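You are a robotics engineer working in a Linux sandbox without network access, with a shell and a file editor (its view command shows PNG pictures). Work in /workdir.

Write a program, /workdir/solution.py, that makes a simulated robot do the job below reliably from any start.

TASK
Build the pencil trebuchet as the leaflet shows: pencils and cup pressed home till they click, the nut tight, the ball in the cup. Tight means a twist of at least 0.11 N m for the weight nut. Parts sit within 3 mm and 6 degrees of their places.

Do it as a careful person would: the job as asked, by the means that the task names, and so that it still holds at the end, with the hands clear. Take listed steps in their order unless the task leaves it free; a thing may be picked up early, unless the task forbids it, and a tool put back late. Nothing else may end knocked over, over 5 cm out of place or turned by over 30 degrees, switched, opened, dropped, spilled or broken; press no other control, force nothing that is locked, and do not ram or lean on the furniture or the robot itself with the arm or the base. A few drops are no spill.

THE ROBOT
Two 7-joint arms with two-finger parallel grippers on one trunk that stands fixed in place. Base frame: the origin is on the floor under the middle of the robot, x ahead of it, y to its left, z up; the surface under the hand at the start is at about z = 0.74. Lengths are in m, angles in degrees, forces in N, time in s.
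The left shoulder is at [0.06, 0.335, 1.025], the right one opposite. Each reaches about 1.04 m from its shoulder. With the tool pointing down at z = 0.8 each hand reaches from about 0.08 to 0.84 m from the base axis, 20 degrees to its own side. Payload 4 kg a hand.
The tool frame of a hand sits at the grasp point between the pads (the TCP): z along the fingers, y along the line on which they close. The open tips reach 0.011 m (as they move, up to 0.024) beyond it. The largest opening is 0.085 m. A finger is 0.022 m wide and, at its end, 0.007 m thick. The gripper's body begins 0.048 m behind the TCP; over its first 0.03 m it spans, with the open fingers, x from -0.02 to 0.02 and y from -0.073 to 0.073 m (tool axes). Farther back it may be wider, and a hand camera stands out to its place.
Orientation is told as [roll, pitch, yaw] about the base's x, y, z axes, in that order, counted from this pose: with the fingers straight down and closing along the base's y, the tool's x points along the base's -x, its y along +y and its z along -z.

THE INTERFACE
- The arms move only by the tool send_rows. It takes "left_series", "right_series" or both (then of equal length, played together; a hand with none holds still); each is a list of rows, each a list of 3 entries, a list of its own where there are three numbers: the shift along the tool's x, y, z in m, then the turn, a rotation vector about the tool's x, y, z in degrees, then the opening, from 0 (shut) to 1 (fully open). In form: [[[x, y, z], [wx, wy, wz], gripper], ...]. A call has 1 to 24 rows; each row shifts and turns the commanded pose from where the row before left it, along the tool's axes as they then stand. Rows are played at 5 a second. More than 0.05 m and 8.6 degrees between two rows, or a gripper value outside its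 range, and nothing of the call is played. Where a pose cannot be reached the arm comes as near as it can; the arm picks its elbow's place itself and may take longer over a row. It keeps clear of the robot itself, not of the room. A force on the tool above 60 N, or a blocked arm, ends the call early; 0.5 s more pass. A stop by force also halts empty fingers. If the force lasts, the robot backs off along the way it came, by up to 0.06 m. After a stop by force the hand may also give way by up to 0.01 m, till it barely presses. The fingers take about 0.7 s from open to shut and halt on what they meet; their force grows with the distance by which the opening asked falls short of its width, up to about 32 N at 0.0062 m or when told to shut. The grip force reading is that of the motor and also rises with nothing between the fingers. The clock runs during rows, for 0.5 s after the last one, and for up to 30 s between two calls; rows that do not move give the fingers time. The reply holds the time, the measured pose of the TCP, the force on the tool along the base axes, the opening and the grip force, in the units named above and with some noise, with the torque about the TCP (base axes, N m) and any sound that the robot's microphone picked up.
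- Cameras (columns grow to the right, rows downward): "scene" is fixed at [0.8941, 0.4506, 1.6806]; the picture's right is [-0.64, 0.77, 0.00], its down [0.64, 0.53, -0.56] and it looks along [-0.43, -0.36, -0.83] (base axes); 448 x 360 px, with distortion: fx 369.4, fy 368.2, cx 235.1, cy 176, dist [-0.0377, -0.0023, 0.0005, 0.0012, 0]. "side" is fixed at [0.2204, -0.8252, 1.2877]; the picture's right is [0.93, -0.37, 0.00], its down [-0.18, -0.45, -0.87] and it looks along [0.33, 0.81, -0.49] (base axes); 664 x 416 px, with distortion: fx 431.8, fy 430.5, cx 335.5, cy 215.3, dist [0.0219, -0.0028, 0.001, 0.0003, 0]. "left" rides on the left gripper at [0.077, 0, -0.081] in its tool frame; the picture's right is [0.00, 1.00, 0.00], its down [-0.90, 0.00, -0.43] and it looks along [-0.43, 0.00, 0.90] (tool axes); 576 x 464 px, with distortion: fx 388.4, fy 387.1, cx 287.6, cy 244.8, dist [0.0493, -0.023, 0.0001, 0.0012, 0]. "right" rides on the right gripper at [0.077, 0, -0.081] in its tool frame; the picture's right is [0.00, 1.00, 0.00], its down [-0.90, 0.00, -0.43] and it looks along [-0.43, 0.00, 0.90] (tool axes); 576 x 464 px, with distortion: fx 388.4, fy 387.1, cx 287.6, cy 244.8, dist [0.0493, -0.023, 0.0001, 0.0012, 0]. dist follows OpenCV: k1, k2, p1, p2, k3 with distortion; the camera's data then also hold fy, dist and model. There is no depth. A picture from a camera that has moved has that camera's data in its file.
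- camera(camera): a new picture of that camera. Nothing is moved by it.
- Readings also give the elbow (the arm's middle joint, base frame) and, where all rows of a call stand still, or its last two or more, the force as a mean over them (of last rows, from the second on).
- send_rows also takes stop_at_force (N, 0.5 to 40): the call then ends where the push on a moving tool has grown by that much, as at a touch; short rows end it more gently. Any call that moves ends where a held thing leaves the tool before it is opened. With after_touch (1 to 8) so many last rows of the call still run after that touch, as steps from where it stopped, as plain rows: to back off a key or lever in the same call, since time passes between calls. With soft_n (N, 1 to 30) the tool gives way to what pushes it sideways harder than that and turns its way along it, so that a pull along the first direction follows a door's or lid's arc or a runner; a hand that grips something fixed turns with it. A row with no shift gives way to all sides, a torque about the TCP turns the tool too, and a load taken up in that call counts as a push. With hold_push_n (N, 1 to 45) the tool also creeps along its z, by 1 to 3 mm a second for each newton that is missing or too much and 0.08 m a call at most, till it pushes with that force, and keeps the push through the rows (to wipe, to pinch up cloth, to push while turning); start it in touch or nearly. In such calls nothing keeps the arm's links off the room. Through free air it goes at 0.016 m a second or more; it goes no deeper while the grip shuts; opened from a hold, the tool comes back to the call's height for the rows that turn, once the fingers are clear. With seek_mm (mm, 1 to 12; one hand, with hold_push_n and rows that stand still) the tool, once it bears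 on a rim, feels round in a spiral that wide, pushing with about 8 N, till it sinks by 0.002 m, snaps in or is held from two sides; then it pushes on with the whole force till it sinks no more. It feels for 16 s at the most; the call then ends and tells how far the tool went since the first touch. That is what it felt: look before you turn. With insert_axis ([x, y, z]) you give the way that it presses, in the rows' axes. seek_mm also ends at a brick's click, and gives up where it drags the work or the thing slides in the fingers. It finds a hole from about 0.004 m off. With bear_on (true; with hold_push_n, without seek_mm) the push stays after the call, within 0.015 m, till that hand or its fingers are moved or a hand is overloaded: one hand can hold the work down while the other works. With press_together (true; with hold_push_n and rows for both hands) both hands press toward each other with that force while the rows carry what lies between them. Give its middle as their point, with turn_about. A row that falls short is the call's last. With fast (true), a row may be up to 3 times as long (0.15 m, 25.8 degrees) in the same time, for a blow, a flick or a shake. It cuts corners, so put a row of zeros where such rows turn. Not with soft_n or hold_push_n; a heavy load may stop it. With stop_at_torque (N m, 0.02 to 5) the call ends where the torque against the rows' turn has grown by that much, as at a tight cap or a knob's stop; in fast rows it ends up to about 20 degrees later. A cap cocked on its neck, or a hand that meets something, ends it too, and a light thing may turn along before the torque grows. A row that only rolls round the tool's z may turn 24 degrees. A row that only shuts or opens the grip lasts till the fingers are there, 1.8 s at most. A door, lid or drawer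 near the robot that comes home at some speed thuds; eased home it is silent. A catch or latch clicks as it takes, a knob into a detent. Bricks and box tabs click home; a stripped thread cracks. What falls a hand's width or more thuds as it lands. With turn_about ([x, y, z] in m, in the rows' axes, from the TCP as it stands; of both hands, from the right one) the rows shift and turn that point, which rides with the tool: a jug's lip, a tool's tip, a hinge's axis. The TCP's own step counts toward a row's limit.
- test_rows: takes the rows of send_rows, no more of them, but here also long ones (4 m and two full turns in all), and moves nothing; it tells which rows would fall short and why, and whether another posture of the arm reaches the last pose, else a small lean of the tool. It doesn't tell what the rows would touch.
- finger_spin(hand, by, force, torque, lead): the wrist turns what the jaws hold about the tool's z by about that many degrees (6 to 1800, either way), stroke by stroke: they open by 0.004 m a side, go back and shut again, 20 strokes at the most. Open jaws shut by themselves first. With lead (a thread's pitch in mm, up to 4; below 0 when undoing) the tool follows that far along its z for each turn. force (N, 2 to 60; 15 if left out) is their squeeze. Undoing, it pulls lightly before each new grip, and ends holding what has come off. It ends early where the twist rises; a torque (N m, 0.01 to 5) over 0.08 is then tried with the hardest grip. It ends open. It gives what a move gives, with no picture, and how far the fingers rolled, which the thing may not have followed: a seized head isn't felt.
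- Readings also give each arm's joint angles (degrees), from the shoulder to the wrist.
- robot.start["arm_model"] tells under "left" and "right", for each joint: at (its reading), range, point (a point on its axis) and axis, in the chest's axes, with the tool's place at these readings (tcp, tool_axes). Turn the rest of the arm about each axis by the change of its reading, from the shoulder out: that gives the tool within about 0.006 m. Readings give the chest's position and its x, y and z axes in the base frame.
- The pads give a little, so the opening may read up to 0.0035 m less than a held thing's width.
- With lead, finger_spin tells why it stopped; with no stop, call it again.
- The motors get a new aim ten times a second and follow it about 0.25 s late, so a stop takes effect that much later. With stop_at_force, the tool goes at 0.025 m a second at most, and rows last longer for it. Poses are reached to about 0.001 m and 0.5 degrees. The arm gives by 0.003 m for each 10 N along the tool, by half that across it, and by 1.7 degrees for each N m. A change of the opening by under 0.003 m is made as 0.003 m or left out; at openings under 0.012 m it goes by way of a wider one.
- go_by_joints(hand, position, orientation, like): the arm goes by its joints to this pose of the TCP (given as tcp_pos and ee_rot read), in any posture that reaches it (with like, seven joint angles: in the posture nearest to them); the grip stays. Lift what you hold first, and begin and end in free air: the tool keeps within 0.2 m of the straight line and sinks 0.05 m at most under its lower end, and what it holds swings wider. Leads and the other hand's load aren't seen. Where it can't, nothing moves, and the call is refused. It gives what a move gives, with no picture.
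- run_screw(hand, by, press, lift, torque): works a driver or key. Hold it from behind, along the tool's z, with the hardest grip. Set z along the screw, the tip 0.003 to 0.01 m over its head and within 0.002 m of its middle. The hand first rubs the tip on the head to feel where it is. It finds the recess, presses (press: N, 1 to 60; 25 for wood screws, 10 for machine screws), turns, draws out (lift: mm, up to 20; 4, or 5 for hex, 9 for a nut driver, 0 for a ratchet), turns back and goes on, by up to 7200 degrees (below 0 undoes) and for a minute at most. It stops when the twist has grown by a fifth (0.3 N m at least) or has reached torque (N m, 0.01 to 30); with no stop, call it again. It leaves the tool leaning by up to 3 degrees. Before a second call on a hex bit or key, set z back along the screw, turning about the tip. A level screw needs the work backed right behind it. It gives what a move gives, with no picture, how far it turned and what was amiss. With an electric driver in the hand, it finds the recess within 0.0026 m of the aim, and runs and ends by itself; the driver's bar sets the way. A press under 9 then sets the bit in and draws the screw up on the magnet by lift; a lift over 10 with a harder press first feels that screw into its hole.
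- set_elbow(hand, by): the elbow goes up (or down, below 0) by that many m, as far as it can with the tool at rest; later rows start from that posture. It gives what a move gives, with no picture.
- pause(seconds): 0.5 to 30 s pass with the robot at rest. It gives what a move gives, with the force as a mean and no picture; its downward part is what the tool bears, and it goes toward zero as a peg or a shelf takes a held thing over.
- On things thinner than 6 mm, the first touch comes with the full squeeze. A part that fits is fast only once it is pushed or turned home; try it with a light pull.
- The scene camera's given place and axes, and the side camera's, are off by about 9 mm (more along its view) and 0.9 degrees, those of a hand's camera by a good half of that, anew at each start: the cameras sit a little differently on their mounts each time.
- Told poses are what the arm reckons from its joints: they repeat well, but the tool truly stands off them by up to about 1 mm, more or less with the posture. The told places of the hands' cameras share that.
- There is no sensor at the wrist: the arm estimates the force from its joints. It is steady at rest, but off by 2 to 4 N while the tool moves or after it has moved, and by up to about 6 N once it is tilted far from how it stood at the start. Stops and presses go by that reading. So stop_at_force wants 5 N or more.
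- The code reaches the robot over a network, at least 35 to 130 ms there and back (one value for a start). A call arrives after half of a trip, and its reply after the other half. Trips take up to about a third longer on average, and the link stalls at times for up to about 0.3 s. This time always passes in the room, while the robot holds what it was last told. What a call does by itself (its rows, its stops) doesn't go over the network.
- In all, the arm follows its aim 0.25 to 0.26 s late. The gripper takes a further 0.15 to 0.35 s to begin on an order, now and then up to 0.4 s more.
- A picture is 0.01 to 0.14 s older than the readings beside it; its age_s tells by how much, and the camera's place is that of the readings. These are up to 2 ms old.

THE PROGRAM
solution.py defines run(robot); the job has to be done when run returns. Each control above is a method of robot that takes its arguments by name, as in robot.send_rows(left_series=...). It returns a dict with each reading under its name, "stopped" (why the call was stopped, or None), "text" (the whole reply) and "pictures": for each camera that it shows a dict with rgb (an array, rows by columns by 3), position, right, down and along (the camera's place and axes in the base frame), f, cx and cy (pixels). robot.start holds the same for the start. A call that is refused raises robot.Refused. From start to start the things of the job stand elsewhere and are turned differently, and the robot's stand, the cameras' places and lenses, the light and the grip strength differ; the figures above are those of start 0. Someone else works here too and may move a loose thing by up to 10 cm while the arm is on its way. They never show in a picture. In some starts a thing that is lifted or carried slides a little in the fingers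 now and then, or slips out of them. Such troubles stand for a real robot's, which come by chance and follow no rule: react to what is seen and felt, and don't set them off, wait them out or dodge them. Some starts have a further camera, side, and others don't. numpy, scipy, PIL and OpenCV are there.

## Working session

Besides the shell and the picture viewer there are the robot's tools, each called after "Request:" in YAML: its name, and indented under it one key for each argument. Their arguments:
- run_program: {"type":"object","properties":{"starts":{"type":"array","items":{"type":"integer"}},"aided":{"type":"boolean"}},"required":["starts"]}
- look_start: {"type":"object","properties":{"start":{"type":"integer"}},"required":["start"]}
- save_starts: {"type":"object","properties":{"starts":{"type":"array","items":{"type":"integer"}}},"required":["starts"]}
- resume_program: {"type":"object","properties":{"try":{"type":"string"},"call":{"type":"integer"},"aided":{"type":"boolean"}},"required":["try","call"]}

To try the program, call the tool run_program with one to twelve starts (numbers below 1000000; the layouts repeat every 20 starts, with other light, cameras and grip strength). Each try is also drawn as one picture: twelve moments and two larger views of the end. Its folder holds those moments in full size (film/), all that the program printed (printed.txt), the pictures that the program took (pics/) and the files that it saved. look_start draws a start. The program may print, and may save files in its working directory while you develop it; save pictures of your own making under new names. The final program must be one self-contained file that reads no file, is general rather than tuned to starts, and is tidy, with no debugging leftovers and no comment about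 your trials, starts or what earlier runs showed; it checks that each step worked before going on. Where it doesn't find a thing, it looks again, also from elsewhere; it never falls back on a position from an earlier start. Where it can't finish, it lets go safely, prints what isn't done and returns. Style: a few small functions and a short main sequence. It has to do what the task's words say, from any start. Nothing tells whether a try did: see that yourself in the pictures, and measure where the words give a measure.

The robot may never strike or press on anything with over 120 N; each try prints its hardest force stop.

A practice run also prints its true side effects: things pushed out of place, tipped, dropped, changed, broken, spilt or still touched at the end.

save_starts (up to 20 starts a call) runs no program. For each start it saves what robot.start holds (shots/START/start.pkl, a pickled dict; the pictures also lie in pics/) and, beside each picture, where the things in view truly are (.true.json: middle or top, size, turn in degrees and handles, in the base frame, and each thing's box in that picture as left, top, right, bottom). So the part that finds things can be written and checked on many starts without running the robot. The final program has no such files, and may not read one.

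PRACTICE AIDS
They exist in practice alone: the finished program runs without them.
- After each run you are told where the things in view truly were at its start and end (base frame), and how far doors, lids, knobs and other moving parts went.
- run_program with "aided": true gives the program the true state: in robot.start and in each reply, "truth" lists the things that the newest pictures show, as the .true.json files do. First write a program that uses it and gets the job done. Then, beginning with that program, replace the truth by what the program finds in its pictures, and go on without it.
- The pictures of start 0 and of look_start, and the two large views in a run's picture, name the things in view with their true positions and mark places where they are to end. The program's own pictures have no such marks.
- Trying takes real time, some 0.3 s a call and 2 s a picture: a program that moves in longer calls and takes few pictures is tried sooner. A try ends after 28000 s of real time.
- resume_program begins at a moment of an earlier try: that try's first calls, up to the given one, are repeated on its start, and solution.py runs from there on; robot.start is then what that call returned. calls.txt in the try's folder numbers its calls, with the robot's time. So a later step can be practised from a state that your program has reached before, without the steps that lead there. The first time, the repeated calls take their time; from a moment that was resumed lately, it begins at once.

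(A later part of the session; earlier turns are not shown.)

Request:
run_program:
  starts: [60001,60104,60205,60307,60413,60514,60615,60717,60800,60902,61006,61110]

```text
start 60001: the program ran to its end; ended at 2362 s after 1471 calls; force stops 1, the hardest at 60 N; side effects: none; picture: runs/059_start60001/film.png
truly, at the start (base frame, m): trebuchet base middle [0.493, -0.014, 0.751], turned -90.0 degrees; pencil grip middle [0.609, 0.286, 0.748], turned 91.0 degrees; pencil grip middle [0.598, 0.114, 0.757], turned 41.0 degrees; pencil grip middle [0.525, 0.22, 0.766], turned -115.0 degrees; pencil grip middle [0.308, -0.055, 0.757], turned -62.0 degrees; cross brace middle [0.425, 0.302, 0.762], turned 1.0 degrees; bearing block middle [0.37, 0.069, 0.759], turned -39.0 degrees; cross brace middle [0.37, 0.301, 0.762], turned 1.0 degrees; bearing block middle [0.329, 0.396, 0.766], turned 73.0 degrees; red prop middle [0.56, -0.373, 0.835], turned -90.0 degrees; throwing arm middle [0.446, -0.243, 0.79], turned 0.0 degrees; steel weight middle [0.412, -0.207, 0.753], turned -123.0 degrees; steel weight middle [0.337, -0.468, 0.744], turned 100.0 degrees; steel weight middle [0.582, -0.468, 0.744], turned -12.0 degrees; cork ball middle [0.368, -0.143, 0.751], turned 58.0 degrees; green pencil middle [0.551, 0.351, 0.838], turned -89.0 degrees
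truly, at the end (base frame, m): trebuchet base middle [0.493, -0.013, 0.751], turned -90.0 degrees; pencil grip middle [0.534, -0.038, 0.779], turned -99.0 degrees; pencil grip middle [0.451, 0.011, 0.779], turned -8.0 degrees; pencil grip middle [0.451, -0.037, 0.779], turned -89.0 degrees; pencil grip middle [0.535, 0.01, 0.779], turned -32.0 degrees; cross brace middle [0.493, -0.037, 0.801], turned 90.0 degrees; bearing block middle [0.535, -0.013, 0.923], turned -90.0 degrees; cross brace middle [0.492, 0.011, 0.801], turned 89.0 degrees; bearing block middle [0.45, -0.013, 0.923], turned -90.0 degrees; red prop middle [0.493, -0.083, 0.841], turned -61.0 degrees; throwing arm middle [0.493, 0.021, 0.955], turned -90.0 degrees; steel weight middle [0.494, -0.083, 0.946], turned -109.0 degrees; steel weight middle [0.494, -0.083, 0.964], turned 158.0 degrees; steel weight middle [0.493, -0.083, 0.955], turned 16.0 degrees; cork ball middle [0.496, 0.136, 0.955], turned 83.0 degrees; green pencil middle [0.535, -0.038, 0.834], turned -135.0 degrees
While trying to fit the grip: the left arm has no way to where it should go.
While trying to fit the weight: a part slipped in the fingers.
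While trying to fit the cup: a part slipped in the fingers.
While trying to fit the cup: the left arm was held up.
The trebuchet is built.

start 60104: the program ran to its end; ended at 1687 s after 1003 calls; force stops 0; side effects: none; picture: runs/059_start60104/film.png
truly, at the start (base frame, m): trebuchet base middle [0.415, 0.072, 0.751], turned -90.0 degrees; pencil grip middle [0.263, 0.361, 0.766], turned -115.0 degrees; pencil grip middle [0.247, 0.44, 0.766], turned 102.0 degrees; pencil grip middle [0.255, 0.055, 0.757], turned -110.0 degrees; pencil grip middle [0.652, 0.439, 0.757], turned 163.0 degrees; cross brace middle [0.369, 0.377, 0.762], turned 2.0 degrees; bearing block middle [0.234, 0.218, 0.766], turned 82.0 degrees; cross brace middle [0.314, 0.375, 0.762], turned 2.0 degrees; bearing block middle [0.31, 0.158, 0.759], turned -75.0 degrees; red prop middle [0.51, -0.273, 0.835], turned -90.0 degrees; throwing arm middle [0.396, -0.143, 0.79], turned 0.0 degrees; steel weight middle [0.482, -0.1, 0.753], turned 41.0 degrees; steel weight middle [0.444, -0.237, 0.753], turned 76.0 degrees; steel weight middle [0.391, -0.382, 0.744], turned -37.0 degrees; cork ball middle [0.217, -0.017, 0.751], turned -154.0 degrees; green pencil middle [0.494, 0.431, 0.838], turned -88.0 degrees
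truly, at the end (base frame, m): trebuchet base middle [0.415, 0.072, 0.751], turned -90.0 degrees; pencil grip middle [0.458, 0.048, 0.779], turned -152.0 degrees; pencil grip middle [0.373, 0.048, 0.779], turned 18.0 degrees; pencil grip middle [0.374, 0.096, 0.779], turned -99.0 degrees; pencil grip middle [0.457, 0.096, 0.779], turned 97.0 degrees; cross brace middle [0.416, 0.048, 0.801], turned 90.0 degrees; bearing block middle [0.373, 0.073, 0.923], turned 90.0 degrees; cross brace middle [0.416, 0.096, 0.801], turned 90.0 degrees; bearing block middle [0.458, 0.073, 0.923], turned -90.0 degrees; red prop middle [0.416, 0.003, 0.841], turned -61.0 degrees; throwing arm middle [0.416, 0.107, 0.955], turned -90.0 degrees; steel weight middle [0.415, 0.004, 0.946], turned 43.0 degrees; steel weight middle [0.415, 0.003, 0.955], turned 105.0 degrees; steel weight middle [0.415, 0.004, 0.964], turned 6.0 degrees; cork ball middle [0.419, 0.221, 0.955], turned -121.0 degrees; green pencil middle [0.457, 0.048, 0.834], turned -135.0 degrees
While trying to fit the weight: the fingers missed the weight.
The trebuchet is built.

start 60205: the program ran to its end; ended at 1607 s after 950 calls; force stops 0; side effects: none; picture: runs/059_start60205/film.png
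truly, at the start (base frame, m): trebuchet base middle [0.419, 0.064, 0.751], turned -92.0 degrees; pencil grip middle [0.59, 0.306, 0.757], turned 148.0 degrees; pencil grip middle [0.495, 0.22, 0.757], turned 152.0 degrees; pencil grip middle [0.262, 0.18, 0.757], turned -9.0 degrees; pencil grip middle [0.556, 0.031, 0.757], turned -131.0 degrees; cross brace middle [0.388, 0.378, 0.762], turned 0.0 degrees; bearing block middle [0.292, 0.107, 0.759], turned -106.0 degrees; cross brace middle [0.333, 0.378, 0.762], turned 0.0 degrees; bearing block middle [0.281, -0.042, 0.759], turned 8.0 degrees; red prop middle [0.51, -0.273, 0.835], turned -90.0 degrees; throwing arm middle [0.396, -0.143, 0.79], turned 0.0 degrees; steel weight middle [0.309, -0.104, 0.753], turned -13.0 degrees; steel weight middle [0.662, -0.226, 0.744], turned 93.0 degrees; steel weight middle [0.488, -0.221, 0.753], turned -31.0 degrees; cork ball middle [0.403, -0.403, 0.751], turned -169.0 degrees; green pencil middle [0.515, 0.426, 0.838], turned -90.0 degrees
truly, at the end (base frame, m): trebuchet base middle [0.419, 0.064, 0.751], turned -92.0 degrees; pencil grip middle [0.462, 0.087, 0.779], turned 152.0 degrees; pencil grip middle [0.379, 0.09, 0.779], turned 169.0 degrees; pencil grip middle [0.46, 0.038, 0.779], turned -40.0 degrees; pencil grip middle [0.377, 0.042, 0.779], turned -132.0 degrees; cross brace middle [0.419, 0.04, 0.801], turned 88.0 degrees; bearing block middle [0.378, 0.065, 0.923], turned -92.0 degrees; cross brace middle [0.42, 0.088, 0.801], turned 88.0 degrees; bearing block middle [0.462, 0.063, 0.923], turned 89.0 degrees; red prop middle [0.417, -0.006, 0.841], turned -67.0 degrees; throwing arm middle [0.42, 0.099, 0.955], turned -91.0 degrees; steel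 weight middle [0.419, -0.006, 0.946], turned 2.0 degrees; steel weight middle [0.419, -0.006, 0.955], turned 129.0 degrees; steel weight middle [0.419, -0.006, 0.964], turned -1.0 degrees; cork ball middle [0.424, 0.216, 0.955], turned -80.0 degrees; green pencil middle [0.46, 0.039, 0.834], turned -137.0 degrees
The trebuchet is built.

start 60307: the program ran to its end; ended at 1705 s after 1038 calls; force stops 0; side effects: none; picture: runs/059_start60307/film.png
truly, at the start (base frame, m): trebuchet base middle [0.565, 0.022, 0.751], turned -90.0 degrees; pencil grip middle [0.723, 0.118, 0.757], turned -47.0 degrees; pencil grip middle [0.679, 0.079, 0.757], turned -142.0 degrees; pencil grip middle [0.629, 0.34, 0.766], turned -153.0 degrees; pencil grip middle [0.692, 0.234, 0.766], turned 13.0 degrees; cross brace middle [0.538, 0.328, 0.762], turned 0.0 degrees; bearing block middle [0.408, 0.283, 0.768], turned 119.0 degrees; cross brace middle [0.483, 0.328, 0.762], turned 0.0 degrees; bearing block middle [0.527, 0.459, 0.759], turned -55.0 degrees; red prop middle [0.66, -0.323, 0.835], turned -90.0 degrees; throwing arm middle [0.546, -0.193, 0.79], turned 0.0 degrees; steel weight middle [0.702, -0.022, 0.744], turned 65.0 degrees; steel weight middle [0.406, -0.443, 0.744], turned -133.0 degrees; steel weight middle [0.405, -0.018, 0.744], turned -78.0 degrees; cork ball middle [0.586, -0.33, 0.76], turned -130.0 degrees; green pencil middle [0.665, 0.376, 0.838], turned -90.0 degrees
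truly, at the end (base frame, m): trebuchet base middle [0.565, 0.022, 0.751], turned -90.0 degrees; pencil grip middle [0.523, -0.001, 0.779], turned -32.0 degrees; pencil grip middle [0.607, 0.047, 0.779], turned -128.0 degrees; pencil grip middle [0.523, 0.046, 0.779], turned 151.0 degrees; pencil grip middle [0.607, -0.002, 0.779], turned 17.0 degrees; cross brace middle [0.565, 0.046, 0.801], turned 90.0 degrees; bearing block middle [0.523, 0.022, 0.923], turned 91.0 degrees; cross brace middle [0.566, -0.002, 0.801], turned 90.0 degrees; bearing block middle [0.607, 0.023, 0.923], turned -89.0 degrees; red prop middle [0.566, -0.048, 0.841], turned -60.0 degrees; throwing arm middle [0.565, 0.056, 0.955], turned -90.0 degrees; steel weight middle [0.566, -0.047, 0.946], turned 74.0 degrees; steel weight middle [0.565, -0.048, 0.955], turned -86.0 degrees; steel weight middle [0.565, -0.047, 0.964], turned -77.0 degrees; cork ball middle [0.566, 0.173, 0.955], turned 160.0 degrees; green pencil middle [0.607, -0.002, 0.834], turned -120.0 degrees
The trebuchet is built.

start 60413: the program ran to its end; ended at 1689 s after 983 calls; force stops 0; side effects: none; picture: runs/059_start60413/film.png
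truly, at the start (base frame, m): trebuchet base middle [0.507, 0.089, 0.751], turned -88.0 degrees; pencil grip middle [0.637, 0.158, 0.757], turned 44.0 degrees; pencil grip middle [0.414, 0.253, 0.766], turned -95.0 degrees; pencil grip middle [0.404, 0.291, 0.766], turned 156.0 degrees; pencil grip middle [0.469, 0.293, 0.766], turned -46.0 degrees; cross brace middle [0.488, 0.378, 0.762], turned 0.0 degrees; bearing block middle [0.367, 0.191, 0.759], turned 143.0 degrees; cross brace middle [0.433, 0.378, 0.762], turned 0.0 degrees; bearing block middle [0.385, 0.01, 0.759], turned -86.0 degrees; red prop middle [0.61, -0.273, 0.835], turned -90.0 degrees; throwing arm middle [0.496, -0.143, 0.79], turned 0.0 degrees; steel weight middle [0.632, 0.099, 0.744], turned 122.0 degrees; steel weight middle [0.449, -0.335, 0.744], turned -5.0 degrees; steel weight middle [0.495, -0.427, 0.744], turned 172.0 degrees; cork ball middle [0.719, -0.25, 0.751], turned -137.0 degrees; green pencil middle [0.615, 0.426, 0.838], turned -90.0 degrees
truly, at the end (base frame, m): trebuchet base middle [0.507, 0.089, 0.751], turned -88.0 degrees; pencil grip middle [0.548, 0.115, 0.779], turned 68.0 degrees; pencil grip middle [0.466, 0.065, 0.779], turned -123.0 degrees; pencil grip middle [0.549, 0.067, 0.779], turned 145.0 degrees; pencil grip middle [0.464, 0.113, 0.779], turned -32.0 degrees; cross brace middle [0.508, 0.065, 0.801], turned 92.0 degrees; bearing block middle [0.465, 0.088, 0.923], turned 92.0 degrees; cross brace middle [0.506, 0.113, 0.801], turned 92.0 degrees; bearing block middle [0.549, 0.091, 0.923], turned -88.0 degrees; red prop middle [0.509, 0.02, 0.841], turned -61.0 degrees; throwing arm middle [0.506, 0.124, 0.955], turned -88.0 degrees;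 steel weight middle [0.51, 0.021, 0.946], turned 103.0 degrees; steel weight middle [0.51, 0.02, 0.955], turned 30.0 degrees; steel weight middle [0.51, 0.02, 0.964], turned -131.0 degrees; cork ball middle [0.503, 0.239, 0.955], turned -104.0 degrees; green pencil middle [0.549, 0.067, 0.834], turned -133.0 degrees
While trying to fit the cup: a part slipped in the fingers.
The trebuchet is built.

start 60514: the program ran to its end; ended at 1627 s after 941 calls; force stops 0; side effects: none; picture: runs/059_start60514/film.png
truly, at the start (base frame, m): trebuchet base middle [0.541, 0.015, 0.751], turned -91.0 degrees; pencil grip middle [0.435, 0.451, 0.757], turned 14.0 degrees; pencil grip middle [0.7, 0.007, 0.757], turned 107.0 degrees; pencil grip middle [0.469, 0.196, 0.766], turned 6.0 degrees; pencil grip middle [0.705, -0.073, 0.757], turned -34.0 degrees; cross brace middle [0.488, 0.328, 0.762], turned 0.0 degrees; bearing block middle [0.557, 0.482, 0.759], turned -106.0 degrees; cross brace middle [0.433, 0.328, 0.762], turned 0.0 degrees; bearing block middle [0.368, 0.112, 0.759], turned -150.0 degrees; red prop middle [0.609, -0.335, 0.835], turned -89.0 degrees; throwing arm middle [0.493, -0.207, 0.79], turned 1.0 degrees; steel weight middle [0.417, -0.32, 0.753], turned -149.0 degrees; steel weight middle [0.692, -0.188, 0.744], turned 71.0 degrees; steel weight middle [0.573, -0.153, 0.753], turned -40.0 degrees; cork ball middle [0.315, -0.278, 0.751], turned -102.0 degrees; green pencil middle [0.615, 0.376, 0.838], turned -90.0 degrees
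truly, at the end (base frame, m): trebuchet base middle [0.539, 0.017, 0.751], turned -92.0 degrees; pencil grip middle [0.582, 0.04, 0.779], turned -34.0 degrees; pencil grip middle [0.579, -0.008, 0.779], turned 88.0 degrees; pencil grip middle [0.497, 0.043, 0.779], turned 18.0 degrees; pencil grip middle [0.496, -0.005, 0.779], turned 21.0 degrees; cross brace middle [0.537, -0.007, 0.801], turned 88.0 degrees; bearing block middle [0.581, 0.016, 0.923], turned -92.0 degrees; cross brace middle [0.54, 0.041, 0.801], turned 88.0 degrees; bearing block middle [0.496, 0.019, 0.923], turned -92.0 degrees; red prop middle [0.536, -0.052, 0.841], turned -63.0 degrees; throwing arm middle [0.54, 0.052, 0.955], turned -92.0 degrees; steel weight middle [0.536, -0.051, 0.955], turned -127.0 degrees; steel weight middle [0.537, -0.051, 0.946], turned 89.0 degrees; steel weight middle [0.536, -0.051, 0.964], turned -69.0 degrees; cork ball middle [0.541, 0.167, 0.955], turned 57.0 degrees; green pencil middle [0.58, -0.008, 0.834], turned -122.0 degrees
The trebuchet is built.

start 60615: the program ran to its end; ended at 2093 s after 1254 calls; force stops 0; side effects: none; picture: runs/059_start60615/film.png
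truly, at the start (base frame, m): trebuchet base middle [0.465, 0.022, 0.751], turned -90.0 degrees; pencil grip middle [0.638, 0.207, 0.757], turned -143.0 degrees; pencil grip middle [0.377, 0.49, 0.757], turned 127.0 degrees; pencil grip middle [0.319, 0.161, 0.757], turned 74.0 degrees; pencil grip middle [0.576, -0.012, 0.757], turned 40.0 degrees; cross brace middle [0.438, 0.328, 0.762], turned 0.0 degrees; bearing block middle [0.46, 0.199, 0.768], turned 100.0 degrees; cross brace middle [0.383, 0.328, 0.762], turned 0.0 degrees; bearing block middle [0.312, -0.003, 0.759], turned 169.0 degrees; red prop middle [0.56, -0.318, 0.835], turned -89.0 degrees; throwing arm middle [0.445, -0.189, 0.79], turned 1.0 degrees; steel weight middle [0.33, -0.06, 0.744], turned 32.0 degrees; steel weight middle [0.572, -0.458, 0.744], turned 13.0 degrees; steel weight middle [0.294, -0.313, 0.751], turned -99.0 degrees; cork ball middle [0.34, -0.392, 0.751], turned -100.0 degrees; green pencil middle [0.565, 0.376, 0.838], turned -90.0 degrees
truly, at the end (base frame, m): trebuchet base middle [0.465, 0.022, 0.751], turned -90.0 degrees; pencil grip middle [0.423, 0.046, 0.779], turned -147.0 degrees; pencil grip middle [0.423, -0.002, 0.779], turned 57.0 degrees; pencil grip middle [0.507, -0.002, 0.779], turned 84.0 degrees; pencil grip middle [0.507, 0.046, 0.779], turned 33.0 degrees; cross brace middle [0.465, -0.002, 0.801], turned 90.0 degrees; bearing block middle [0.507, 0.023, 0.923], turned 90.0 degrees; cross brace middle [0.465, 0.046, 0.801], turned 90.0 degrees; bearing block middle [0.423, 0.022, 0.923], turned 91.0 degrees; red prop middle [0.466, -0.048, 0.841], turned -60.0 degrees; throwing arm middle [0.466, 0.057, 0.955], turned -90.0 degrees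; steel weight middle [0.466, -0.047, 0.955], turned 46.0 degrees; steel weight middle [0.466, -0.047, 0.946], turned 58.0 degrees; steel weight middle [0.466, -0.047, 0.964], turned -160.0 degrees; cork ball middle [0.467, 0.17, 0.955], turned 61.0 degrees; green pencil middle [0.507, -0.002, 0.834], turned 31.0 degrees
While trying to fit the pencil: a part slipped in the fingers.
While trying to fit the pencil: the pencil did not go in.
While trying to fit the cup: a part slipped in the fingers.
The trebuchet is built.

start 60717: the program ran to its end; ended at 1818 s after 1028 calls; force stops 0; side effects: none; picture: runs/059_start60717/film.png
truly, at the start (base frame, m): trebuchet base middle [0.415, 0.022, 0.751], turned -90.0 degrees; pencil grip middle [0.255, 0.225, 0.766], turned -103.0 degrees; pencil grip middle [0.243, 0.156, 0.757], turned -38.0 degrees; pencil grip middle [0.517, 0.021, 0.757], turned 74.0 degrees; pencil grip middle [0.451, 0.407, 0.766], turned 54.0 degrees; cross brace middle [0.388, 0.328, 0.762], turned 0.0 degrees; bearing block middle [0.297, 0.079, 0.759], turned -126.0 degrees; cross brace middle [0.333, 0.328, 0.762], turned 0.0 degrees; bearing block middle [0.541, 0.107, 0.759], turned -92.0 degrees; red prop middle [0.51, -0.323, 0.835], turned -90.0 degrees; throwing arm middle [0.396, -0.193, 0.79], turned 0.0 degrees; steel weight middle [0.297, -0.092, 0.744], turned -120.0 degrees; steel weight middle [0.623, -0.347, 0.744], turned 50.0 degrees; steel weight middle [0.331, -0.442, 0.744], turned -105.0 degrees; cork ball middle [0.437, -0.33, 0.76], turned 89.0 degrees; green pencil middle [0.515, 0.376, 0.838], turned -90.0 degrees
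truly, at the end (base frame, m): trebuchet base middle [0.415, 0.022, 0.751], turned -90.0 degrees; pencil grip middle [0.457, -0.002, 0.779], turned -117.0 degrees; pencil grip middle [0.457, 0.046, 0.779], turned -78.0 degrees; pencil grip middle [0.373, -0.002, 0.779], turned 64.0 degrees; pencil grip middle [0.373, 0.046, 0.779], turned -9.0 degrees; cross brace middle [0.415, -0.002, 0.801], turned 90.0 degrees; bearing block middle [0.372, 0.022, 0.923], turned -90.0 degrees; cross brace middle [0.415, 0.046, 0.801], turned 90.0 degrees; bearing block middle [0.457, 0.022, 0.923], turned -90.0 degrees; red prop middle [0.415, -0.048, 0.841], turned -61.0 degrees; throwing arm middle [0.414, 0.056, 0.955], turned -90.0 degrees; steel weight middle [0.414, -0.047, 0.946], turned -102.0 degrees; steel weight middle [0.414, -0.047, 0.964], turned 83.0 degrees; steel weight middle [0.414, -0.047, 0.955], turned -24.0 degrees; cork ball middle [0.415, 0.172, 0.955], turned 150.0 degrees; green pencil middle [0.457, -0.002, 0.834], turned -135.0 degrees
While trying to fit the weight: a part slipped in the fingers.
The trebuchet is built.

start 60800: the program ran to its end; ended at 1642 s after 945 calls; force stops 0; side effects: none; picture: runs/059_start60800/film.png
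truly, at the start (base frame, m): trebuchet base middle [0.521, 0.041, 0.751], turned -89.0 degrees; pencil grip middle [0.389, 0.226, 0.766], turned -56.0 degrees; pencil grip middle [0.34, 0.142, 0.757], turned 161.0 degrees; pencil grip middle [0.316, 0.202, 0.757], turned 176.0 degrees; pencil grip middle [0.48, 0.436, 0.757], turned 170.0 degrees; cross brace middle [0.488, 0.328, 0.762], turned 0.0 degrees; bearing block middle [0.652, 0.129, 0.759], turned 4.0 degrees; cross brace middle [0.433, 0.328, 0.762], turned 0.0 degrees; bearing block middle [0.397, -0.06, 0.759], turned 68.0 degrees; red prop middle [0.61, -0.323, 0.835], turned -90.0 degrees; throwing arm middle [0.496, -0.193, 0.79], turned 0.0 degrees; steel weight middle [0.403, -0.407, 0.744], turned 69.0 degrees; steel weight middle [0.615, -0.155, 0.753], turned 89.0 degrees; steel weight middle [0.329, -0.051, 0.744], turned -77.0 degrees; cork ball middle [0.41, 0.063, 0.751], turned 79.0 degrees; green pencil middle [0.615, 0.376, 0.838], turned -90.0 degrees
truly, at the end (base frame, m): trebuchet base middle [0.521, 0.041, 0.751], turned -89.0 degrees; pencil grip middle [0.563, 0.065, 0.779], turned -88.0 degrees; pencil grip middle [0.48, 0.016, 0.779], turned 139.0 degrees; pencil grip middle [0.564, 0.017, 0.779], turned -179.0 degrees; pencil grip middle [0.479, 0.064, 0.779], turned 106.0 degrees; cross brace middle [0.523, 0.017, 0.801], turned 91.0 degrees; bearing block middle [0.564, 0.042, 0.923], turned -89.0 degrees; cross brace middle [0.521, 0.065, 0.801], turned 91.0 degrees; bearing block middle [0.48, 0.039, 0.923], turned 92.0 degrees; red prop middle [0.523, -0.029, 0.841], turned -61.0 degrees; throwing arm middle [0.52, 0.075, 0.956], turned -88.0 degrees; steel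 weight middle [0.522, -0.029, 0.964], turned 108.0 degrees; steel weight middle [0.523, -0.029, 0.946], turned 102.0 degrees; steel weight middle [0.523, -0.029, 0.955], turned -55.0 degrees; cork ball middle [0.518, 0.189, 0.955], turned 81.0 degrees; green pencil middle [0.564, 0.017, 0.834], turned -119.0 degrees
The trebuchet is built.

start 60902: the program ran to its end; ended at 1721 s after 1014 calls; force stops 0; side effects: none; picture: runs/059_start60902/film.png
truly, at the start (base frame, m): trebuchet base middle [0.415, 0.022, 0.751], turned -90.0 degrees; pencil grip middle [0.565, 0.296, 0.757], turned 90.0 degrees; pencil grip middle [0.528, 0.123, 0.757], turned -48.0 degrees; pencil grip middle [0.517, 0.004, 0.757], turned -30.0 degrees; pencil grip middle [0.595, 0.379, 0.757], turned 33.0 degrees; cross brace middle [0.388, 0.328, 0.762], turned 0.0 degrees; bearing block middle [0.439, 0.441, 0.749], turned 10.0 degrees; cross brace middle [0.333, 0.328, 0.762], turned 0.0 degrees; bearing block middle [0.254, 0.232, 0.768], turned -49.0 degrees; red prop middle [0.502, -0.304, 0.835], turned -88.0 degrees; throwing arm middle [0.384, -0.177, 0.79], turned 2.0 degrees; steel weight middle [0.308, -0.07, 0.744], turned 83.0 degrees; steel weight middle [0.547, -0.217, 0.75], turned 131.0 degrees; steel weight middle [0.254, -0.426, 0.744], turned -45.0 degrees; cork ball middle [0.233, -0.02, 0.751], turned 115.0 degrees; green pencil middle [0.515, 0.376, 0.838], turned -90.0 degrees
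truly, at the end (base frame, m): trebuchet base middle [0.415, 0.022, 0.751], turned -90.0 degrees; pencil grip middle [0.457, 0.046, 0.779], turned -7.0 degrees; pencil grip middle [0.373, 0.046, 0.779], turned -6.0 degrees; pencil grip middle [0.373, -0.002, 0.779], turned -25.0 degrees; pencil grip middle [0.458, -0.002, 0.779], turned 30.0 degrees; cross brace middle [0.415, -0.002, 0.801], turned 90.0 degrees; bearing block middle [0.373, 0.022, 0.923], turned -90.0 degrees; cross brace middle [0.415, 0.046, 0.801], turned 90.0 degrees; bearing block middle [0.458, 0.022, 0.923], turned -90.0 degrees; red prop middle [0.416, -0.048, 0.841], turned -47.0 degrees; throwing arm middle [0.416, 0.056, 0.955], turned -89.0 degrees; steel weight middle [0.417, -0.047, 0.946], turned 89.0 degrees; steel weight middle [0.417, -0.048, 0.955], turned 162.0 degrees; steel weight middle [0.417, -0.048, 0.964], turned 25.0 degrees; cork ball middle [0.416, 0.17, 0.955], turned 160.0 degrees; green pencil middle [0.457, -0.002, 0.834], turned -135.0 degrees
The trebuchet is built.

start 61006: the program ran to its end; ended at 1728 s after 1036 calls; force stops 0; side effects: none; picture: runs/059_start61006/film.png
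truly, at the start (base frame, m): trebuchet base middle [0.572, 0.071, 0.751], turned -84.0 degrees; pencil grip middle [0.426, 0.371, 0.766], turned 61.0 degrees; pencil grip middle [0.723, 0.395, 0.757], turned 112.0 degrees; pencil grip middle [0.58, 0.488, 0.748], turned -14.0 degrees; pencil grip middle [0.444, 0.003, 0.757], turned -48.0 degrees; cross brace middle [0.524, 0.384, 0.762], turned -1.0 degrees; bearing block middle [0.421, 0.06, 0.759], turned 2.0 degrees; cross brace middle [0.469, 0.385, 0.762], turned -1.0 degrees; bearing block middle [0.456, 0.157, 0.759], turned 84.0 degrees; red prop middle [0.66, -0.273, 0.835], turned -90.0 degrees; throwing arm middle [0.546, -0.143, 0.79], turned 0.0 degrees; steel weight middle [0.519, -0.112, 0.753], turned 109.0 degrees; steel weight middle [0.8, -0.268, 0.744], turned 80.0 degrees; steel weight middle [0.59, -0.296, 0.753], turned 25.0 degrees; cork ball middle [0.368, -0.155, 0.751], turned -123.0 degrees; green pencil middle [0.652, 0.431, 0.838], turned -91.0 degrees
truly, at the end (base frame, m): trebuchet base middle [0.572, 0.071, 0.751], turned -84.0 degrees; pencil grip middle [0.529, 0.09, 0.779], turned 39.0 degrees; pencil grip middle [0.533, 0.042, 0.779], turned 84.0 degrees; pencil grip middle [0.617, 0.051, 0.779], turned 132.0 degrees; pencil grip middle [0.612, 0.099, 0.779], turned -13.0 degrees; cross brace middle [0.57, 0.094, 0.801], turned 96.0 degrees; bearing block middle [0.531, 0.066, 0.923], turned -84.0 degrees; cross brace middle [0.575, 0.046, 0.801], turned 96.0 degrees; bearing block middle [0.614, 0.076, 0.923], turned 96.0 degrees; red prop middle [0.58, 0.001, 0.841], turned -71.0 degrees; throwing arm middle [0.569, 0.105, 0.956], turned -83.0 degrees; steel weight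 middle [0.581, 0.002, 0.955], turned 112.0 degrees; steel weight middle [0.58, 0.001, 0.964], turned 111.0 degrees; steel weight middle [0.581, 0.002, 0.946], turned 50.0 degrees; cork ball middle [0.556, 0.22, 0.955], turned -94.0 degrees; green pencil middle [0.617, 0.051, 0.834], turned -129.0 degrees
While trying to fit the weight: the fingers missed the weight.
The trebuchet is built.

start 61110: the program ran to its end; ended at 1667 s after 1019 calls; force stops 0; side effects: none; picture: runs/059_start61110/film.png
truly, at the start (base frame, m): trebuchet base middle [0.565, 0.122, 0.751], turned -90.0 degrees; pencil grip middle [0.484, 0.55, 0.757], turned 131.0 degrees; pencil grip middle [0.512, 0.306, 0.766], turned 127.0 degrees; pencil grip middle [0.657, 0.586, 0.757], turned -137.0 degrees; pencil grip middle [0.729, 0.528, 0.757], turned -165.0 degrees; cross brace middle [0.538, 0.428, 0.762], turned 0.0 degrees; bearing block middle [0.59, 0.261, 0.76], turned 1.0 degrees; cross brace middle [0.483, 0.428, 0.762], turned 0.0 degrees; bearing block middle [0.39, 0.102, 0.759], turned 129.0 degrees; red prop middle [0.652, -0.229, 0.835], turned -92.0 degrees; throwing arm middle [0.543, -0.095, 0.79], turned -2.0 degrees; steel weight middle [0.51, -0.145, 0.753], turned 101.0 degrees; steel weight middle [0.684, -0.119, 0.753], turned 87.0 degrees; steel weight middle [0.795, -0.258, 0.744], turned -140.0 degrees; cork ball middle [0.737, -0.243, 0.751], turned -137.0 degrees; green pencil middle [0.665, 0.476, 0.838], turned -90.0 degrees
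truly, at the end (base frame, m): trebuchet base middle [0.565, 0.122, 0.751], turned -90.0 degrees; pencil grip middle [0.607, 0.147, 0.779], turned 62.0 degrees; pencil grip middle [0.523, 0.146, 0.779], turned 153.0 degrees; pencil grip middle [0.523, 0.098, 0.779], turned 144.0 degrees; pencil grip middle [0.607, 0.098, 0.779], turned 120.0 degrees; cross brace middle [0.565, 0.146, 0.801], turned 90.0 degrees; bearing block middle [0.607, 0.123, 0.923], turned -90.0 degrees; cross brace middle [0.565, 0.098, 0.801], turned 90.0 degrees; bearing block middle [0.522, 0.123, 0.923], turned 90.0 degrees; red prop middle [0.565, 0.052, 0.841], turned -61.0 degrees; throwing arm middle [0.565, 0.157, 0.955], turned -90.0 degrees; steel weight middle [0.565, 0.053, 0.955], turned 113.0 degrees; steel weight middle [0.565, 0.053, 0.946], turned 97.0 degrees; steel weight middle [0.565, 0.053, 0.964], turned -117.0 degrees; cork ball middle [0.564, 0.273, 0.955], turned -94.0 degrees; green pencil middle [0.607, 0.098, 0.834], turned -120.0 degrees
The trebuchet is built.
```

```bash
cd /workdir/runs; ls 059_start60001 | head; ls 059_start60001/film; ls 059_start60001/pics | wc -l; head -5 059_start60001/calls.txt | cut -c1-300; grep -n -i -E "stop|force|click|snap|thud|leant" 059_start60001/calls.txt | cut -c1-220 | tail -40
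```

```text
calls.txt
film
film.png
pics
printed.txt
solution.py
00_0s.png
01_52s.png
02_101s.png
03_219s.png
04_340s.png
05_531s.png
06_772s.png
07_955s.png
08_1176s.png
09_1523s.png
10_1930s.png
11_2362s.png
424
1 1.4 s send_rows
2 8.1 s go_by_joints
3 16.1 s go_by_joints
4 16.4 s test_rows
5 20.2 s send_rows
```

View /workdir/runs/059_start60001/film.png

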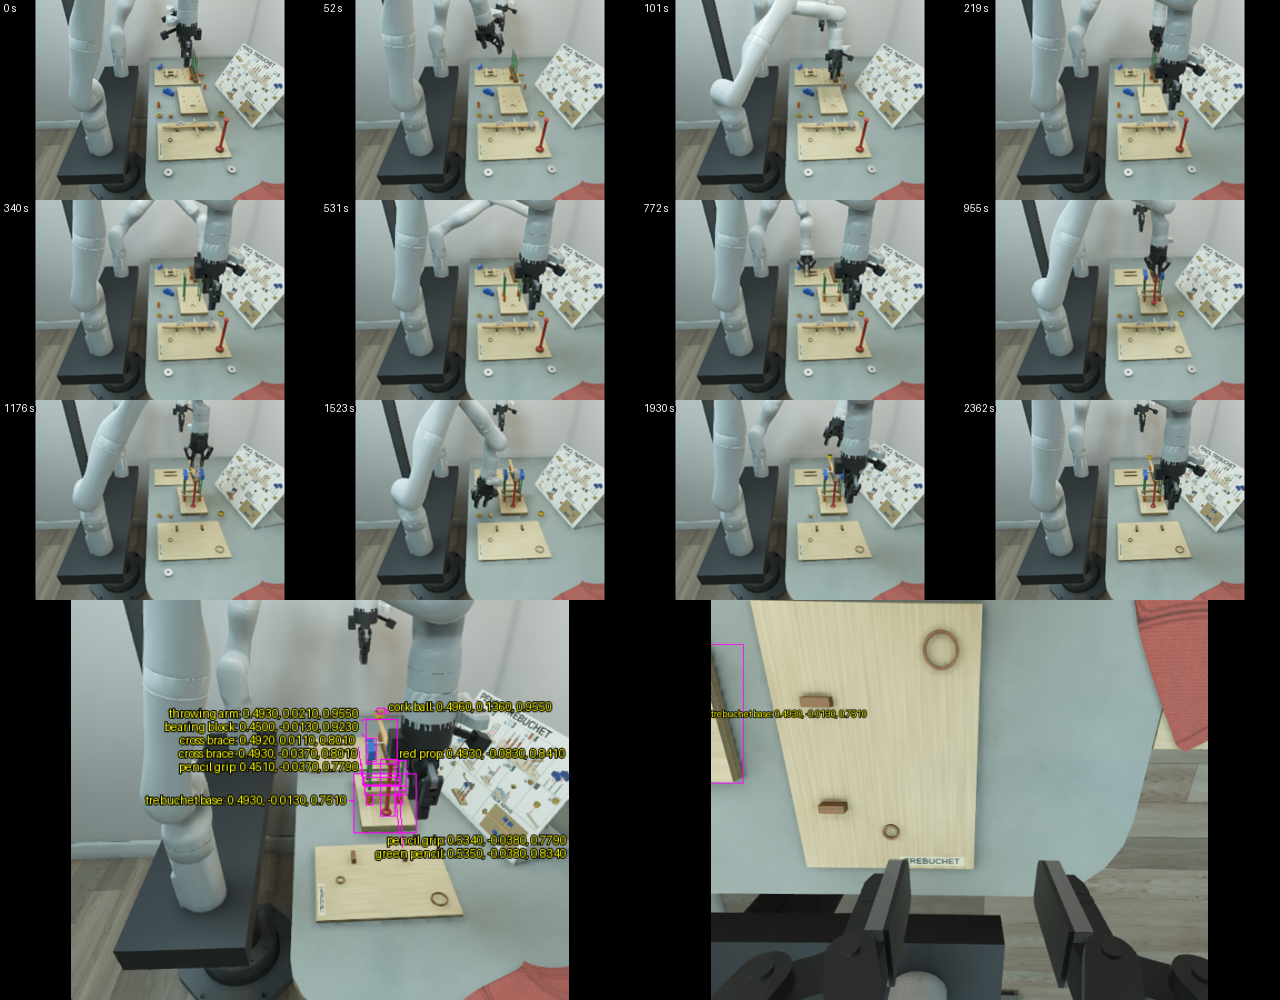

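```bash
cd /workdir/runs/059_start60001; ls pics | grep png | tail -62 | tr '\n' ' '; echo; cat pics/$(ls pics | grep json | tail -1) | head -c 900; echo; grep -n camera calls.txt | tail -62 | cut -d: -f2 | awk '{printf "%s@%s ", $1, $2}'
```

```text
596_left.png 605_right.png 616_right.png 627_right.png 633_left.png 637_left.png 643_left.png 647_left.png 661_left.png 672_left.png 678_right.png 690_right.png 701_right.png 705_right.png 717_right.png 728_right.png 734_right.png 738_right.png 743_right.png 747_right.png 758_right.png 770_right.png 776_right.png 781_right.png 787_right.png 791_right.png 812_right.png 817_right.png 822_right.png 827_right.png 831_right.png 842_right.png 854_right.png 860_right.png 865_right.png 871_right.png 875_right.png 879_right.png 883_right.png 887_right.png 894_right.png 898_right.png 906_left.png 912_right.png 918_left.png 922_left.png 926_left.png 933_left.png 937_left.png 941_left.png 947_left.png 951_left.png 955_left.png 960_left.png 965_left.png 969_left.png 973_left.png 977_left.png 981_left.png 985_left.png 990_left.png 994_left.png 
{"position": [0.6411, 0.0423, 1.1612], "right": [-0.9693, -0.2459, -0.0002], "down": [-0.2449, 0.9658, -0.0848], "along": [0.021, -0.0822, -0.9964], "f": 388.4, "cx": 287.6, "cy": 244.8, "fy": 387.1, "dist": [0.0493, -0.023, 0.0001, 0.0012, 0], "model": "radial", "age_s": 0.124}
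977@1446.1 981@1449.4 985@1455.1 990@1462.6 996@1475.1 1002@1486.9 1013@1503.7 1024@1518.9 1029@1526.1 1035@1535.8 1039@1540.2 1047@1562.0 1056@1574.2 1094@1826.8 1100@1837.8 1104@1842.3 1109@1850.2 1116@1864.3 1125@1878.0 1133@1890.9 1144@1906.3 1164@1930.8 1168@1935.0 1173@1942.8 1177@1950.0 1185@1959.1 1193@1971.9 1204@1987.3 1224@2013.2 1228@2016.4 1232@2020.6 1236@2024.8 1241@2032.5 1245@2036.4 1249@2041.0 1253@2046.3 1257@2051.6 1262@2059.1 1266@2065.1 1271@2072.4 1276@2082.9 1298@2114.9 1303@2120.8 1308@2129.1 1313@2137.0 1334@2168.2 1338@2173.0 1342@2176.4 1346@2182.1 1357@2197.6 1363@2207.3 1374@2222.8 1391@2244.7 1398@2253.9 1402@2259.1 1407@2266.4 1415@2285.6 1424@2299.8 1434@2312.3 1440@2322.1 1454@2338.9 1469@2357.3 
```

```bash
cat /workdir/dev/hook.py; cat /workdir/dev/lg.sh; cat /workdir/dev/audit.sh
```

```text
# ======== development hooks
import pickle as _pk, json as _js, os as _os, time as _tm, traceback as _tb, re as _re
np.set_printoptions(suppress=True, precision=1, linewidth=200)
_log = open('log.txt', 'a', buffering=1); _st = {'n': 0, 'k': 0, 't': 0}
def LOG(*a): print(_re.sub(r'\[ ', '[', _re.sub(' +', ' ', ' '.join(map(str, [f"[{_st['n']}]", *a])))), file=_log)
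class Spy:
    def __init__(s, robot): s._r = robot; s.start = robot.start; s.Refused = robot.Refused
    def __getattr__(s, name):
        f = getattr(s._r, name)
        def call(**kw):
            _st['n'] += 1
            try: r = f(**kw)
            except Exception as e:
                LOG(name, 'REFUSED', e); raise
            if name == 'camera':
                _st['truth'] = r.get('truth'); return r
            if name == 'test_rows':
                if 'short' in r['text']: LOG('test', r['text'][:150])
                return r
            hs = [h for h in ('left', 'right') if h + '_series' in kw or kw.get('hand') == h]
            _st['t'] = r.get('t', 0)
            if len(hs) == 1 and np.linalg.norm(r[('left' if hs[0] == 'right' else 'right') + '_ft_force']) > 9: hs.append('left' if hs[0] == 'right' else 'right')
            extra = [l for l in r['text'].split('\n') if l.strip() and not _re.match(r'(t|left_[a-z_ ]+|right_[a-z_ ]+|chest [a-z]+|head pan, tilt):', l)]
            extra = [_re.sub('the commanded pose now.*|the force on the tool changed by as much as was asked', '', l) for l in extra if 'joints allow a turn' not in l]
            if name != 'pause' or kw['seconds'] != 0.5 or len(extra) > 0:
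                LOG(name[:4], *[(f'{k[0]}{len(v)}' if 'series' in k else f'{k[-5:]}={v}') for k, v in kw.items()],
                *[f"{np.array(r[h + '_tcp_pos']) * 1000} r{np.array(r[h + '_ee_rot'])} F{np.array(r[h + '_ft_force'])} w{r[h + '_grip_width'] * 1000:.1f} g{r[h + '_grasp_force']} " + (f"q{np.round(r[h + '_joint angles']).astype(int)}" if len(kw.get(h + '_series', [])) > 12 and len(kw) == 1 else '') for h in hs], '|', ' / '.join(extra))
            return r
        return call
def _true(kind, p):
    L = [t for t in _st.get('truth') or [] if 'centre' in t and kind in t['name'].split()[-1]]
    if not L: return ''
    t = min(L, key=lambda t: np.linalg.norm(np.multiply(t['centre'], 1000) - p))
    return f"TRUE d{np.multiply(t['centre'], 1000) - p} tilt{t.get('tilt')} yaw{t.get('yaw')}"
def _save_view(view):
    if not hasattr(view, 'tag'):
        _st['k'] += 1; view.tag = f"{_st['n']:04d}_{view.hand.name[0]}"
        cv2.imwrite(f'v{view.tag}.png', view.rgb[..., ::-1]); h = view.hand
        _pk.dump(dict(f=view.f, centre=view.centre, size=view.size, tool=view.tool, hand=h.name, mount=h.mount, balance=h.balance, width=h.width, held=h.held if h.part else None, kind=h.part and h.part.kind), open(f'v{view.tag}.pkl', 'wb'))
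_look = Hand.look
def _look2(self):
    v = _look(self); _save_view(v); return v
Hand.look = _look2
_locate = locate
def locate(view, things, spread, *a, **k):
    move, merit = _locate(view, things, spread, *a, **k); _note(view, things, move, merit, 'locate'); return move, merit
def _note(view, things, move, merit, what):
    mid = np.mean([t.middle for t in things], 0)
    LOG(what, view.tag, things[0].kind, len(things), 'merit %.2f' % merit, 'at', apply(move, mid), 'd', apply(move, mid) - mid, 'rot', rotvec(move), _true(things[0].kind, apply(move, mid)) if len(things) == 1 else '')
    f = f'o{view.tag}.jpg'
    if not hasattr(view, 'im'): view.im = cv2.resize(view.rgb[..., ::-1], None, fx=2, fy=2, interpolation=cv2.INTER_CUBIC)
    for t in things:
        for p in (view.outline(t.shape, move @ t.pose)[1] + .5) * 2 - .5: cv2.circle(view.im, tuple(np.round(p * 16).astype(int)), 12, (255, 0, 255), -1, cv2.LINE_AA, 4)
    cv2.imwrite(f, view.im)
_follow = follow
def follow(view, thing, tool):
    global locate
    keep, locate = locate, _locate
    try: move, merit = _follow(view, thing, tool)
    finally: locate = keep
    _note(view, [thing], move, merit, 'follow'); return move, merit
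_examine = examine
def examine(cell, part):
    r = _examine(cell, part); p = cell.loose[-1] if r else part
    LOG('examine', p.kind, r, p.middle, 'z-axis', 100 * p.pose[:3, 2], _true(p.kind, p.middle)); return r
_stuck = stuck_at_place
def stuck_at_place(cell, step):
    r = _stuck(cell, step); p = r and cell.loose[-1]
    LOG('examine at place', step.kind, r, *([(p.pose - place_of(cell, step))[:3, 3], 100 * p.pose[:3, 2]] if r else [])); return r
_init = Trouble.__init__
def _tinit(self, *a): LOG('TROUBLE', *a); _init(self, *a)
Trouble.__init__ = _tinit
def _dump(cell, name):
    rs = [h.robot for h in cell.hands]
    for h in cell.hands: h.robot = None
    def th(t): return (t.kind, t.pose)
    d = dict(n=_st['n'], hands=[{k: (th(v) if k == 'part' and v else v) for k, v in h.__dict__.items()} for h in cell.hands], fixtures=[th(t) for t in cell.fixtures.values()],
             loose=[th(t) for t in cell.loose], built=[th(t) for t in cell.built], other={k: v for k, v in cell.__dict__.items() if k not in ('hands', 'left', 'right', 'fixtures', 'loose', 'built', 'lost')})
    _pk.dump(d, open(name, 'wb'))
    for h, r in zip(cell.hands, rs): h.robot = r
def _load(robot, name):
    d = _pk.load(open(name, 'rb')); cell = object.__new__(_Cell); cell.hands = []
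    for hd in d['hands']:
        h = object.__new__(Hand); h.__dict__.update(hd); h.robot = robot; h.ready, h.shunned, h.clicked = False, [], False; h.part = h.part and Thing(*h.part); cell.hands.append(h)
    cell.hands = cell.left, cell.right = tuple(cell.hands); cell.lost = None; cell.bumped = False
    cell.fixtures = {k: Thing(k, T) for k, T in d['fixtures']}; cell.loose = [Thing(*t) for t in d['loose']]; cell.built = [Thing(*t) for t in d['built']]
    _st['n'] = d['n']; return cell
_insist, _run, _Cell, _ALL = insist, run, Cell, list(JOB)
def insist(cell, name, task):
    i = ([t is task for _, t in _ALL] + [True]).index(True) - 1
    if i >= 0: _dump(cell, f'ck{i:02d}.pkl')
    _st['step'] = i; LOG(f'===== step {i} {name} cpu {_tm.process_time():.0f}')
    if i == 0: LOG('loose', *[f'{t.kind} {t.middle} t{angle(t.pose[:3, 2], Z):.0f};' for t in cell.things()])
    return _insist(cell, name, task)
def run(robot):
    global Cell, JOB
    robot = Spy(robot); JOB = _ALL[:_UNTIL + 1]
    if _RESUME:
        Cell = lambda r: _load(r, _RESUME); JOB = JOB[int(_RESUME[-6:-4]) + 1:]
    _park = _Cell.park
    try:
        if _EXPERIMENT: exec(open(_EXPERIMENT).read(), globals()); experiment(Cell(robot))
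        else: _run(robot)
    except Exception:
        LOG(_tb.format_exc()); print(_tb.format_exc().strip().split('\n')[-1])
    print(f"step {_st.get('step')} calls {_st['n']} t {_st['t']} cpu {_tm.process_time():.0f}")
_send = Hand.send
def _send2(self, poses, **how):
    if 'drops' not in _st:
        rng = _st['rng'] = np.random.default_rng(int(abs(self.first[:3, 3]).sum() * 100)); _st['drops'] = [int(rng.choice(g)) for g in _DROPS]; _st['drops'] and LOG('drops', _st['drops'])
    if self.part and self.ready and _st.get('step') in _st['drops'] and len(poses) > 8:
        _st['drops'].remove(_st['step']); k = int(_st['rng'].integers(4, 9)); rows = self.rows(poses[:k + 2])
        for r in rows[self.name + '_series'][k:]: r[2] = min((self.width + 25) / 85, 1)
        self.read(self.robot.send_rows(**rows)); self.aim = self.pose; self.read(self.robot.pause(seconds=1))
        raise Trouble('dropped on purpose')
    return _send(self, poses, **how)
Hand.send = _send2
#!/bin/bash
# lg.sh run [from-step] : compact log
awk -v s="===== step ${2:-0} " 'index($0,s){p=1} p' /workdir/runs/$1*/log.txt | grep -v -E "loose|^ " | sed -E 's/ q\[[^]]*\]//; s/stopped in row ([0-9]+) \([a-z]+ hand\): /STOP\1 /' | cut -c1-${W:-260} | grep -v -E "${HIDE:-\] send [lr][0-9]+ \[.*\| $}"
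#!/bin/bash
for d in /workdir/runs/$1*; do awk -v n=$(basename $d) '/===== step/{s=$4} /snap|click/&&!/TROUBLE/{c=c" "s} /leant/{l++} /torque asked/{t++} END{print n, "clicks" c, "| leant", l+0, "| torque", t+0}' $d/log.txt; done
```

```bash
cd /workdir/runs/059_start60001; cat > /workdir/dev/sheet2.py <<'E'
import sys, glob, cv2, numpy as np, os
d, a, b, out = sys.argv[1], int(sys.argv[2]), int(sys.argv[3]), sys.argv[4]
fs = sorted((int(os.path.basename(f).split('_')[0]), f) for f in glob.glob(d + '/pics/*.png'))
fs = [f for f in fs if a <= f[0] <= b]
W = int(sys.argv[5]) if len(sys.argv) > 5 else 256
ims = []
for n, f in fs:
    im = cv2.resize(cv2.imread(f), (W, W * 464 // 576), interpolation=cv2.INTER_AREA)
    cv2.putText(im, os.path.basename(f)[:-4], (3, 14), 0, 0.5, (0, 0, 255), 1); ims.append(im)
c = 1536 // W
while len(ims) % c: ims.append(0 * ims[0])
cv2.imwrite(out, np.vstack([np.hstack(ims[i:i + c]) for i in range(0, len(ims), c)])); print(len(fs))
E
python3 /workdir/dev/sheet2.py . 1094 1345 /tmp/s1.png; python3 /workdir/dev/sheet2.py . 1346 1500 /tmp/s2.png 384; sed -n '1140,1226p' calls.txt | awk '{printf "%s@%s:%s ", $1, $2, substr($4,1,4)}'
```

```text
32
17
1140@1903.5:send 1141@1903.6:test 1142@1905.2:send 1143@1906.3:paus 1144@1906.3:came 1145@1908.9:send 1146@1910.3:send 1147@1911.8:send 1148@1912.6:send 1149@1913.4:send 1150@1914.9:send 1151@1915.7:send 1152@1916.8:send 1153@1917.6:send 1154@1919.0:send 1155@1920.2:send 1156@1921.0:send 1157@1922.4:send 1158@1922.5:test 1159@1926.2:send 1160@1926.5:test 1161@1928.1:send 1162@1929.7:send 1163@1930.7:paus 1164@1930.8:came 1165@1931.1:test 1166@1933.9:send 1167@1935.0:paus 1168@1935.0:came 1169@1935.5:test 1170@1940.9:send 1171@1941.7:send 1172@1942.7:paus 1173@1942.8:came 1174@1944.1:test 1175@1948.9:send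 1176@1949.9:paus 1177@1950.0:came 1178@1951.6:send 1179@1954.0:send 1180@1955.3:send 1181@1956.1:send 1182@1956.2:test 1183@1958.0:send 1184@1959.1:paus 1185@1959.1:came 1186@1962.1:send 1187@1963.5:send 1188@1964.9:send 1189@1966.2:send 1190@1966.4:test 1191@1970.7:send 1192@1971.8:paus 1193@1971.9:came 1194@1973.5:send 1195@1975.1:send 1196@1976.4:send 1197@1977.8:send 1198@1980.8:send 1199@1983.1:send 1200@1984.5:send 1201@1984.7:test 1202@1986.2:send 1203@1987.2:paus 1204@1987.3:came 1205@1990.4:send 1206@1991.7:send 1207@1993.1:send 1208@1994.5:send 1209@1996.0:send 1210@1996.7:send 1211@1997.9:send 1212@1999.1:send 1213@1999.9:send 1214@2001.2:send 1215@2002.4:send 1216@2003.2:send 1217@2004.6:send 1218@2004.7:test 1219@2008.5:send 1220@2008.7:test 1221@2010.7:send 1222@2012.1:send 1223@2013.1:paus 1224@2013.2:came 1225@2013.5:test 1226@2015.3:send 
```

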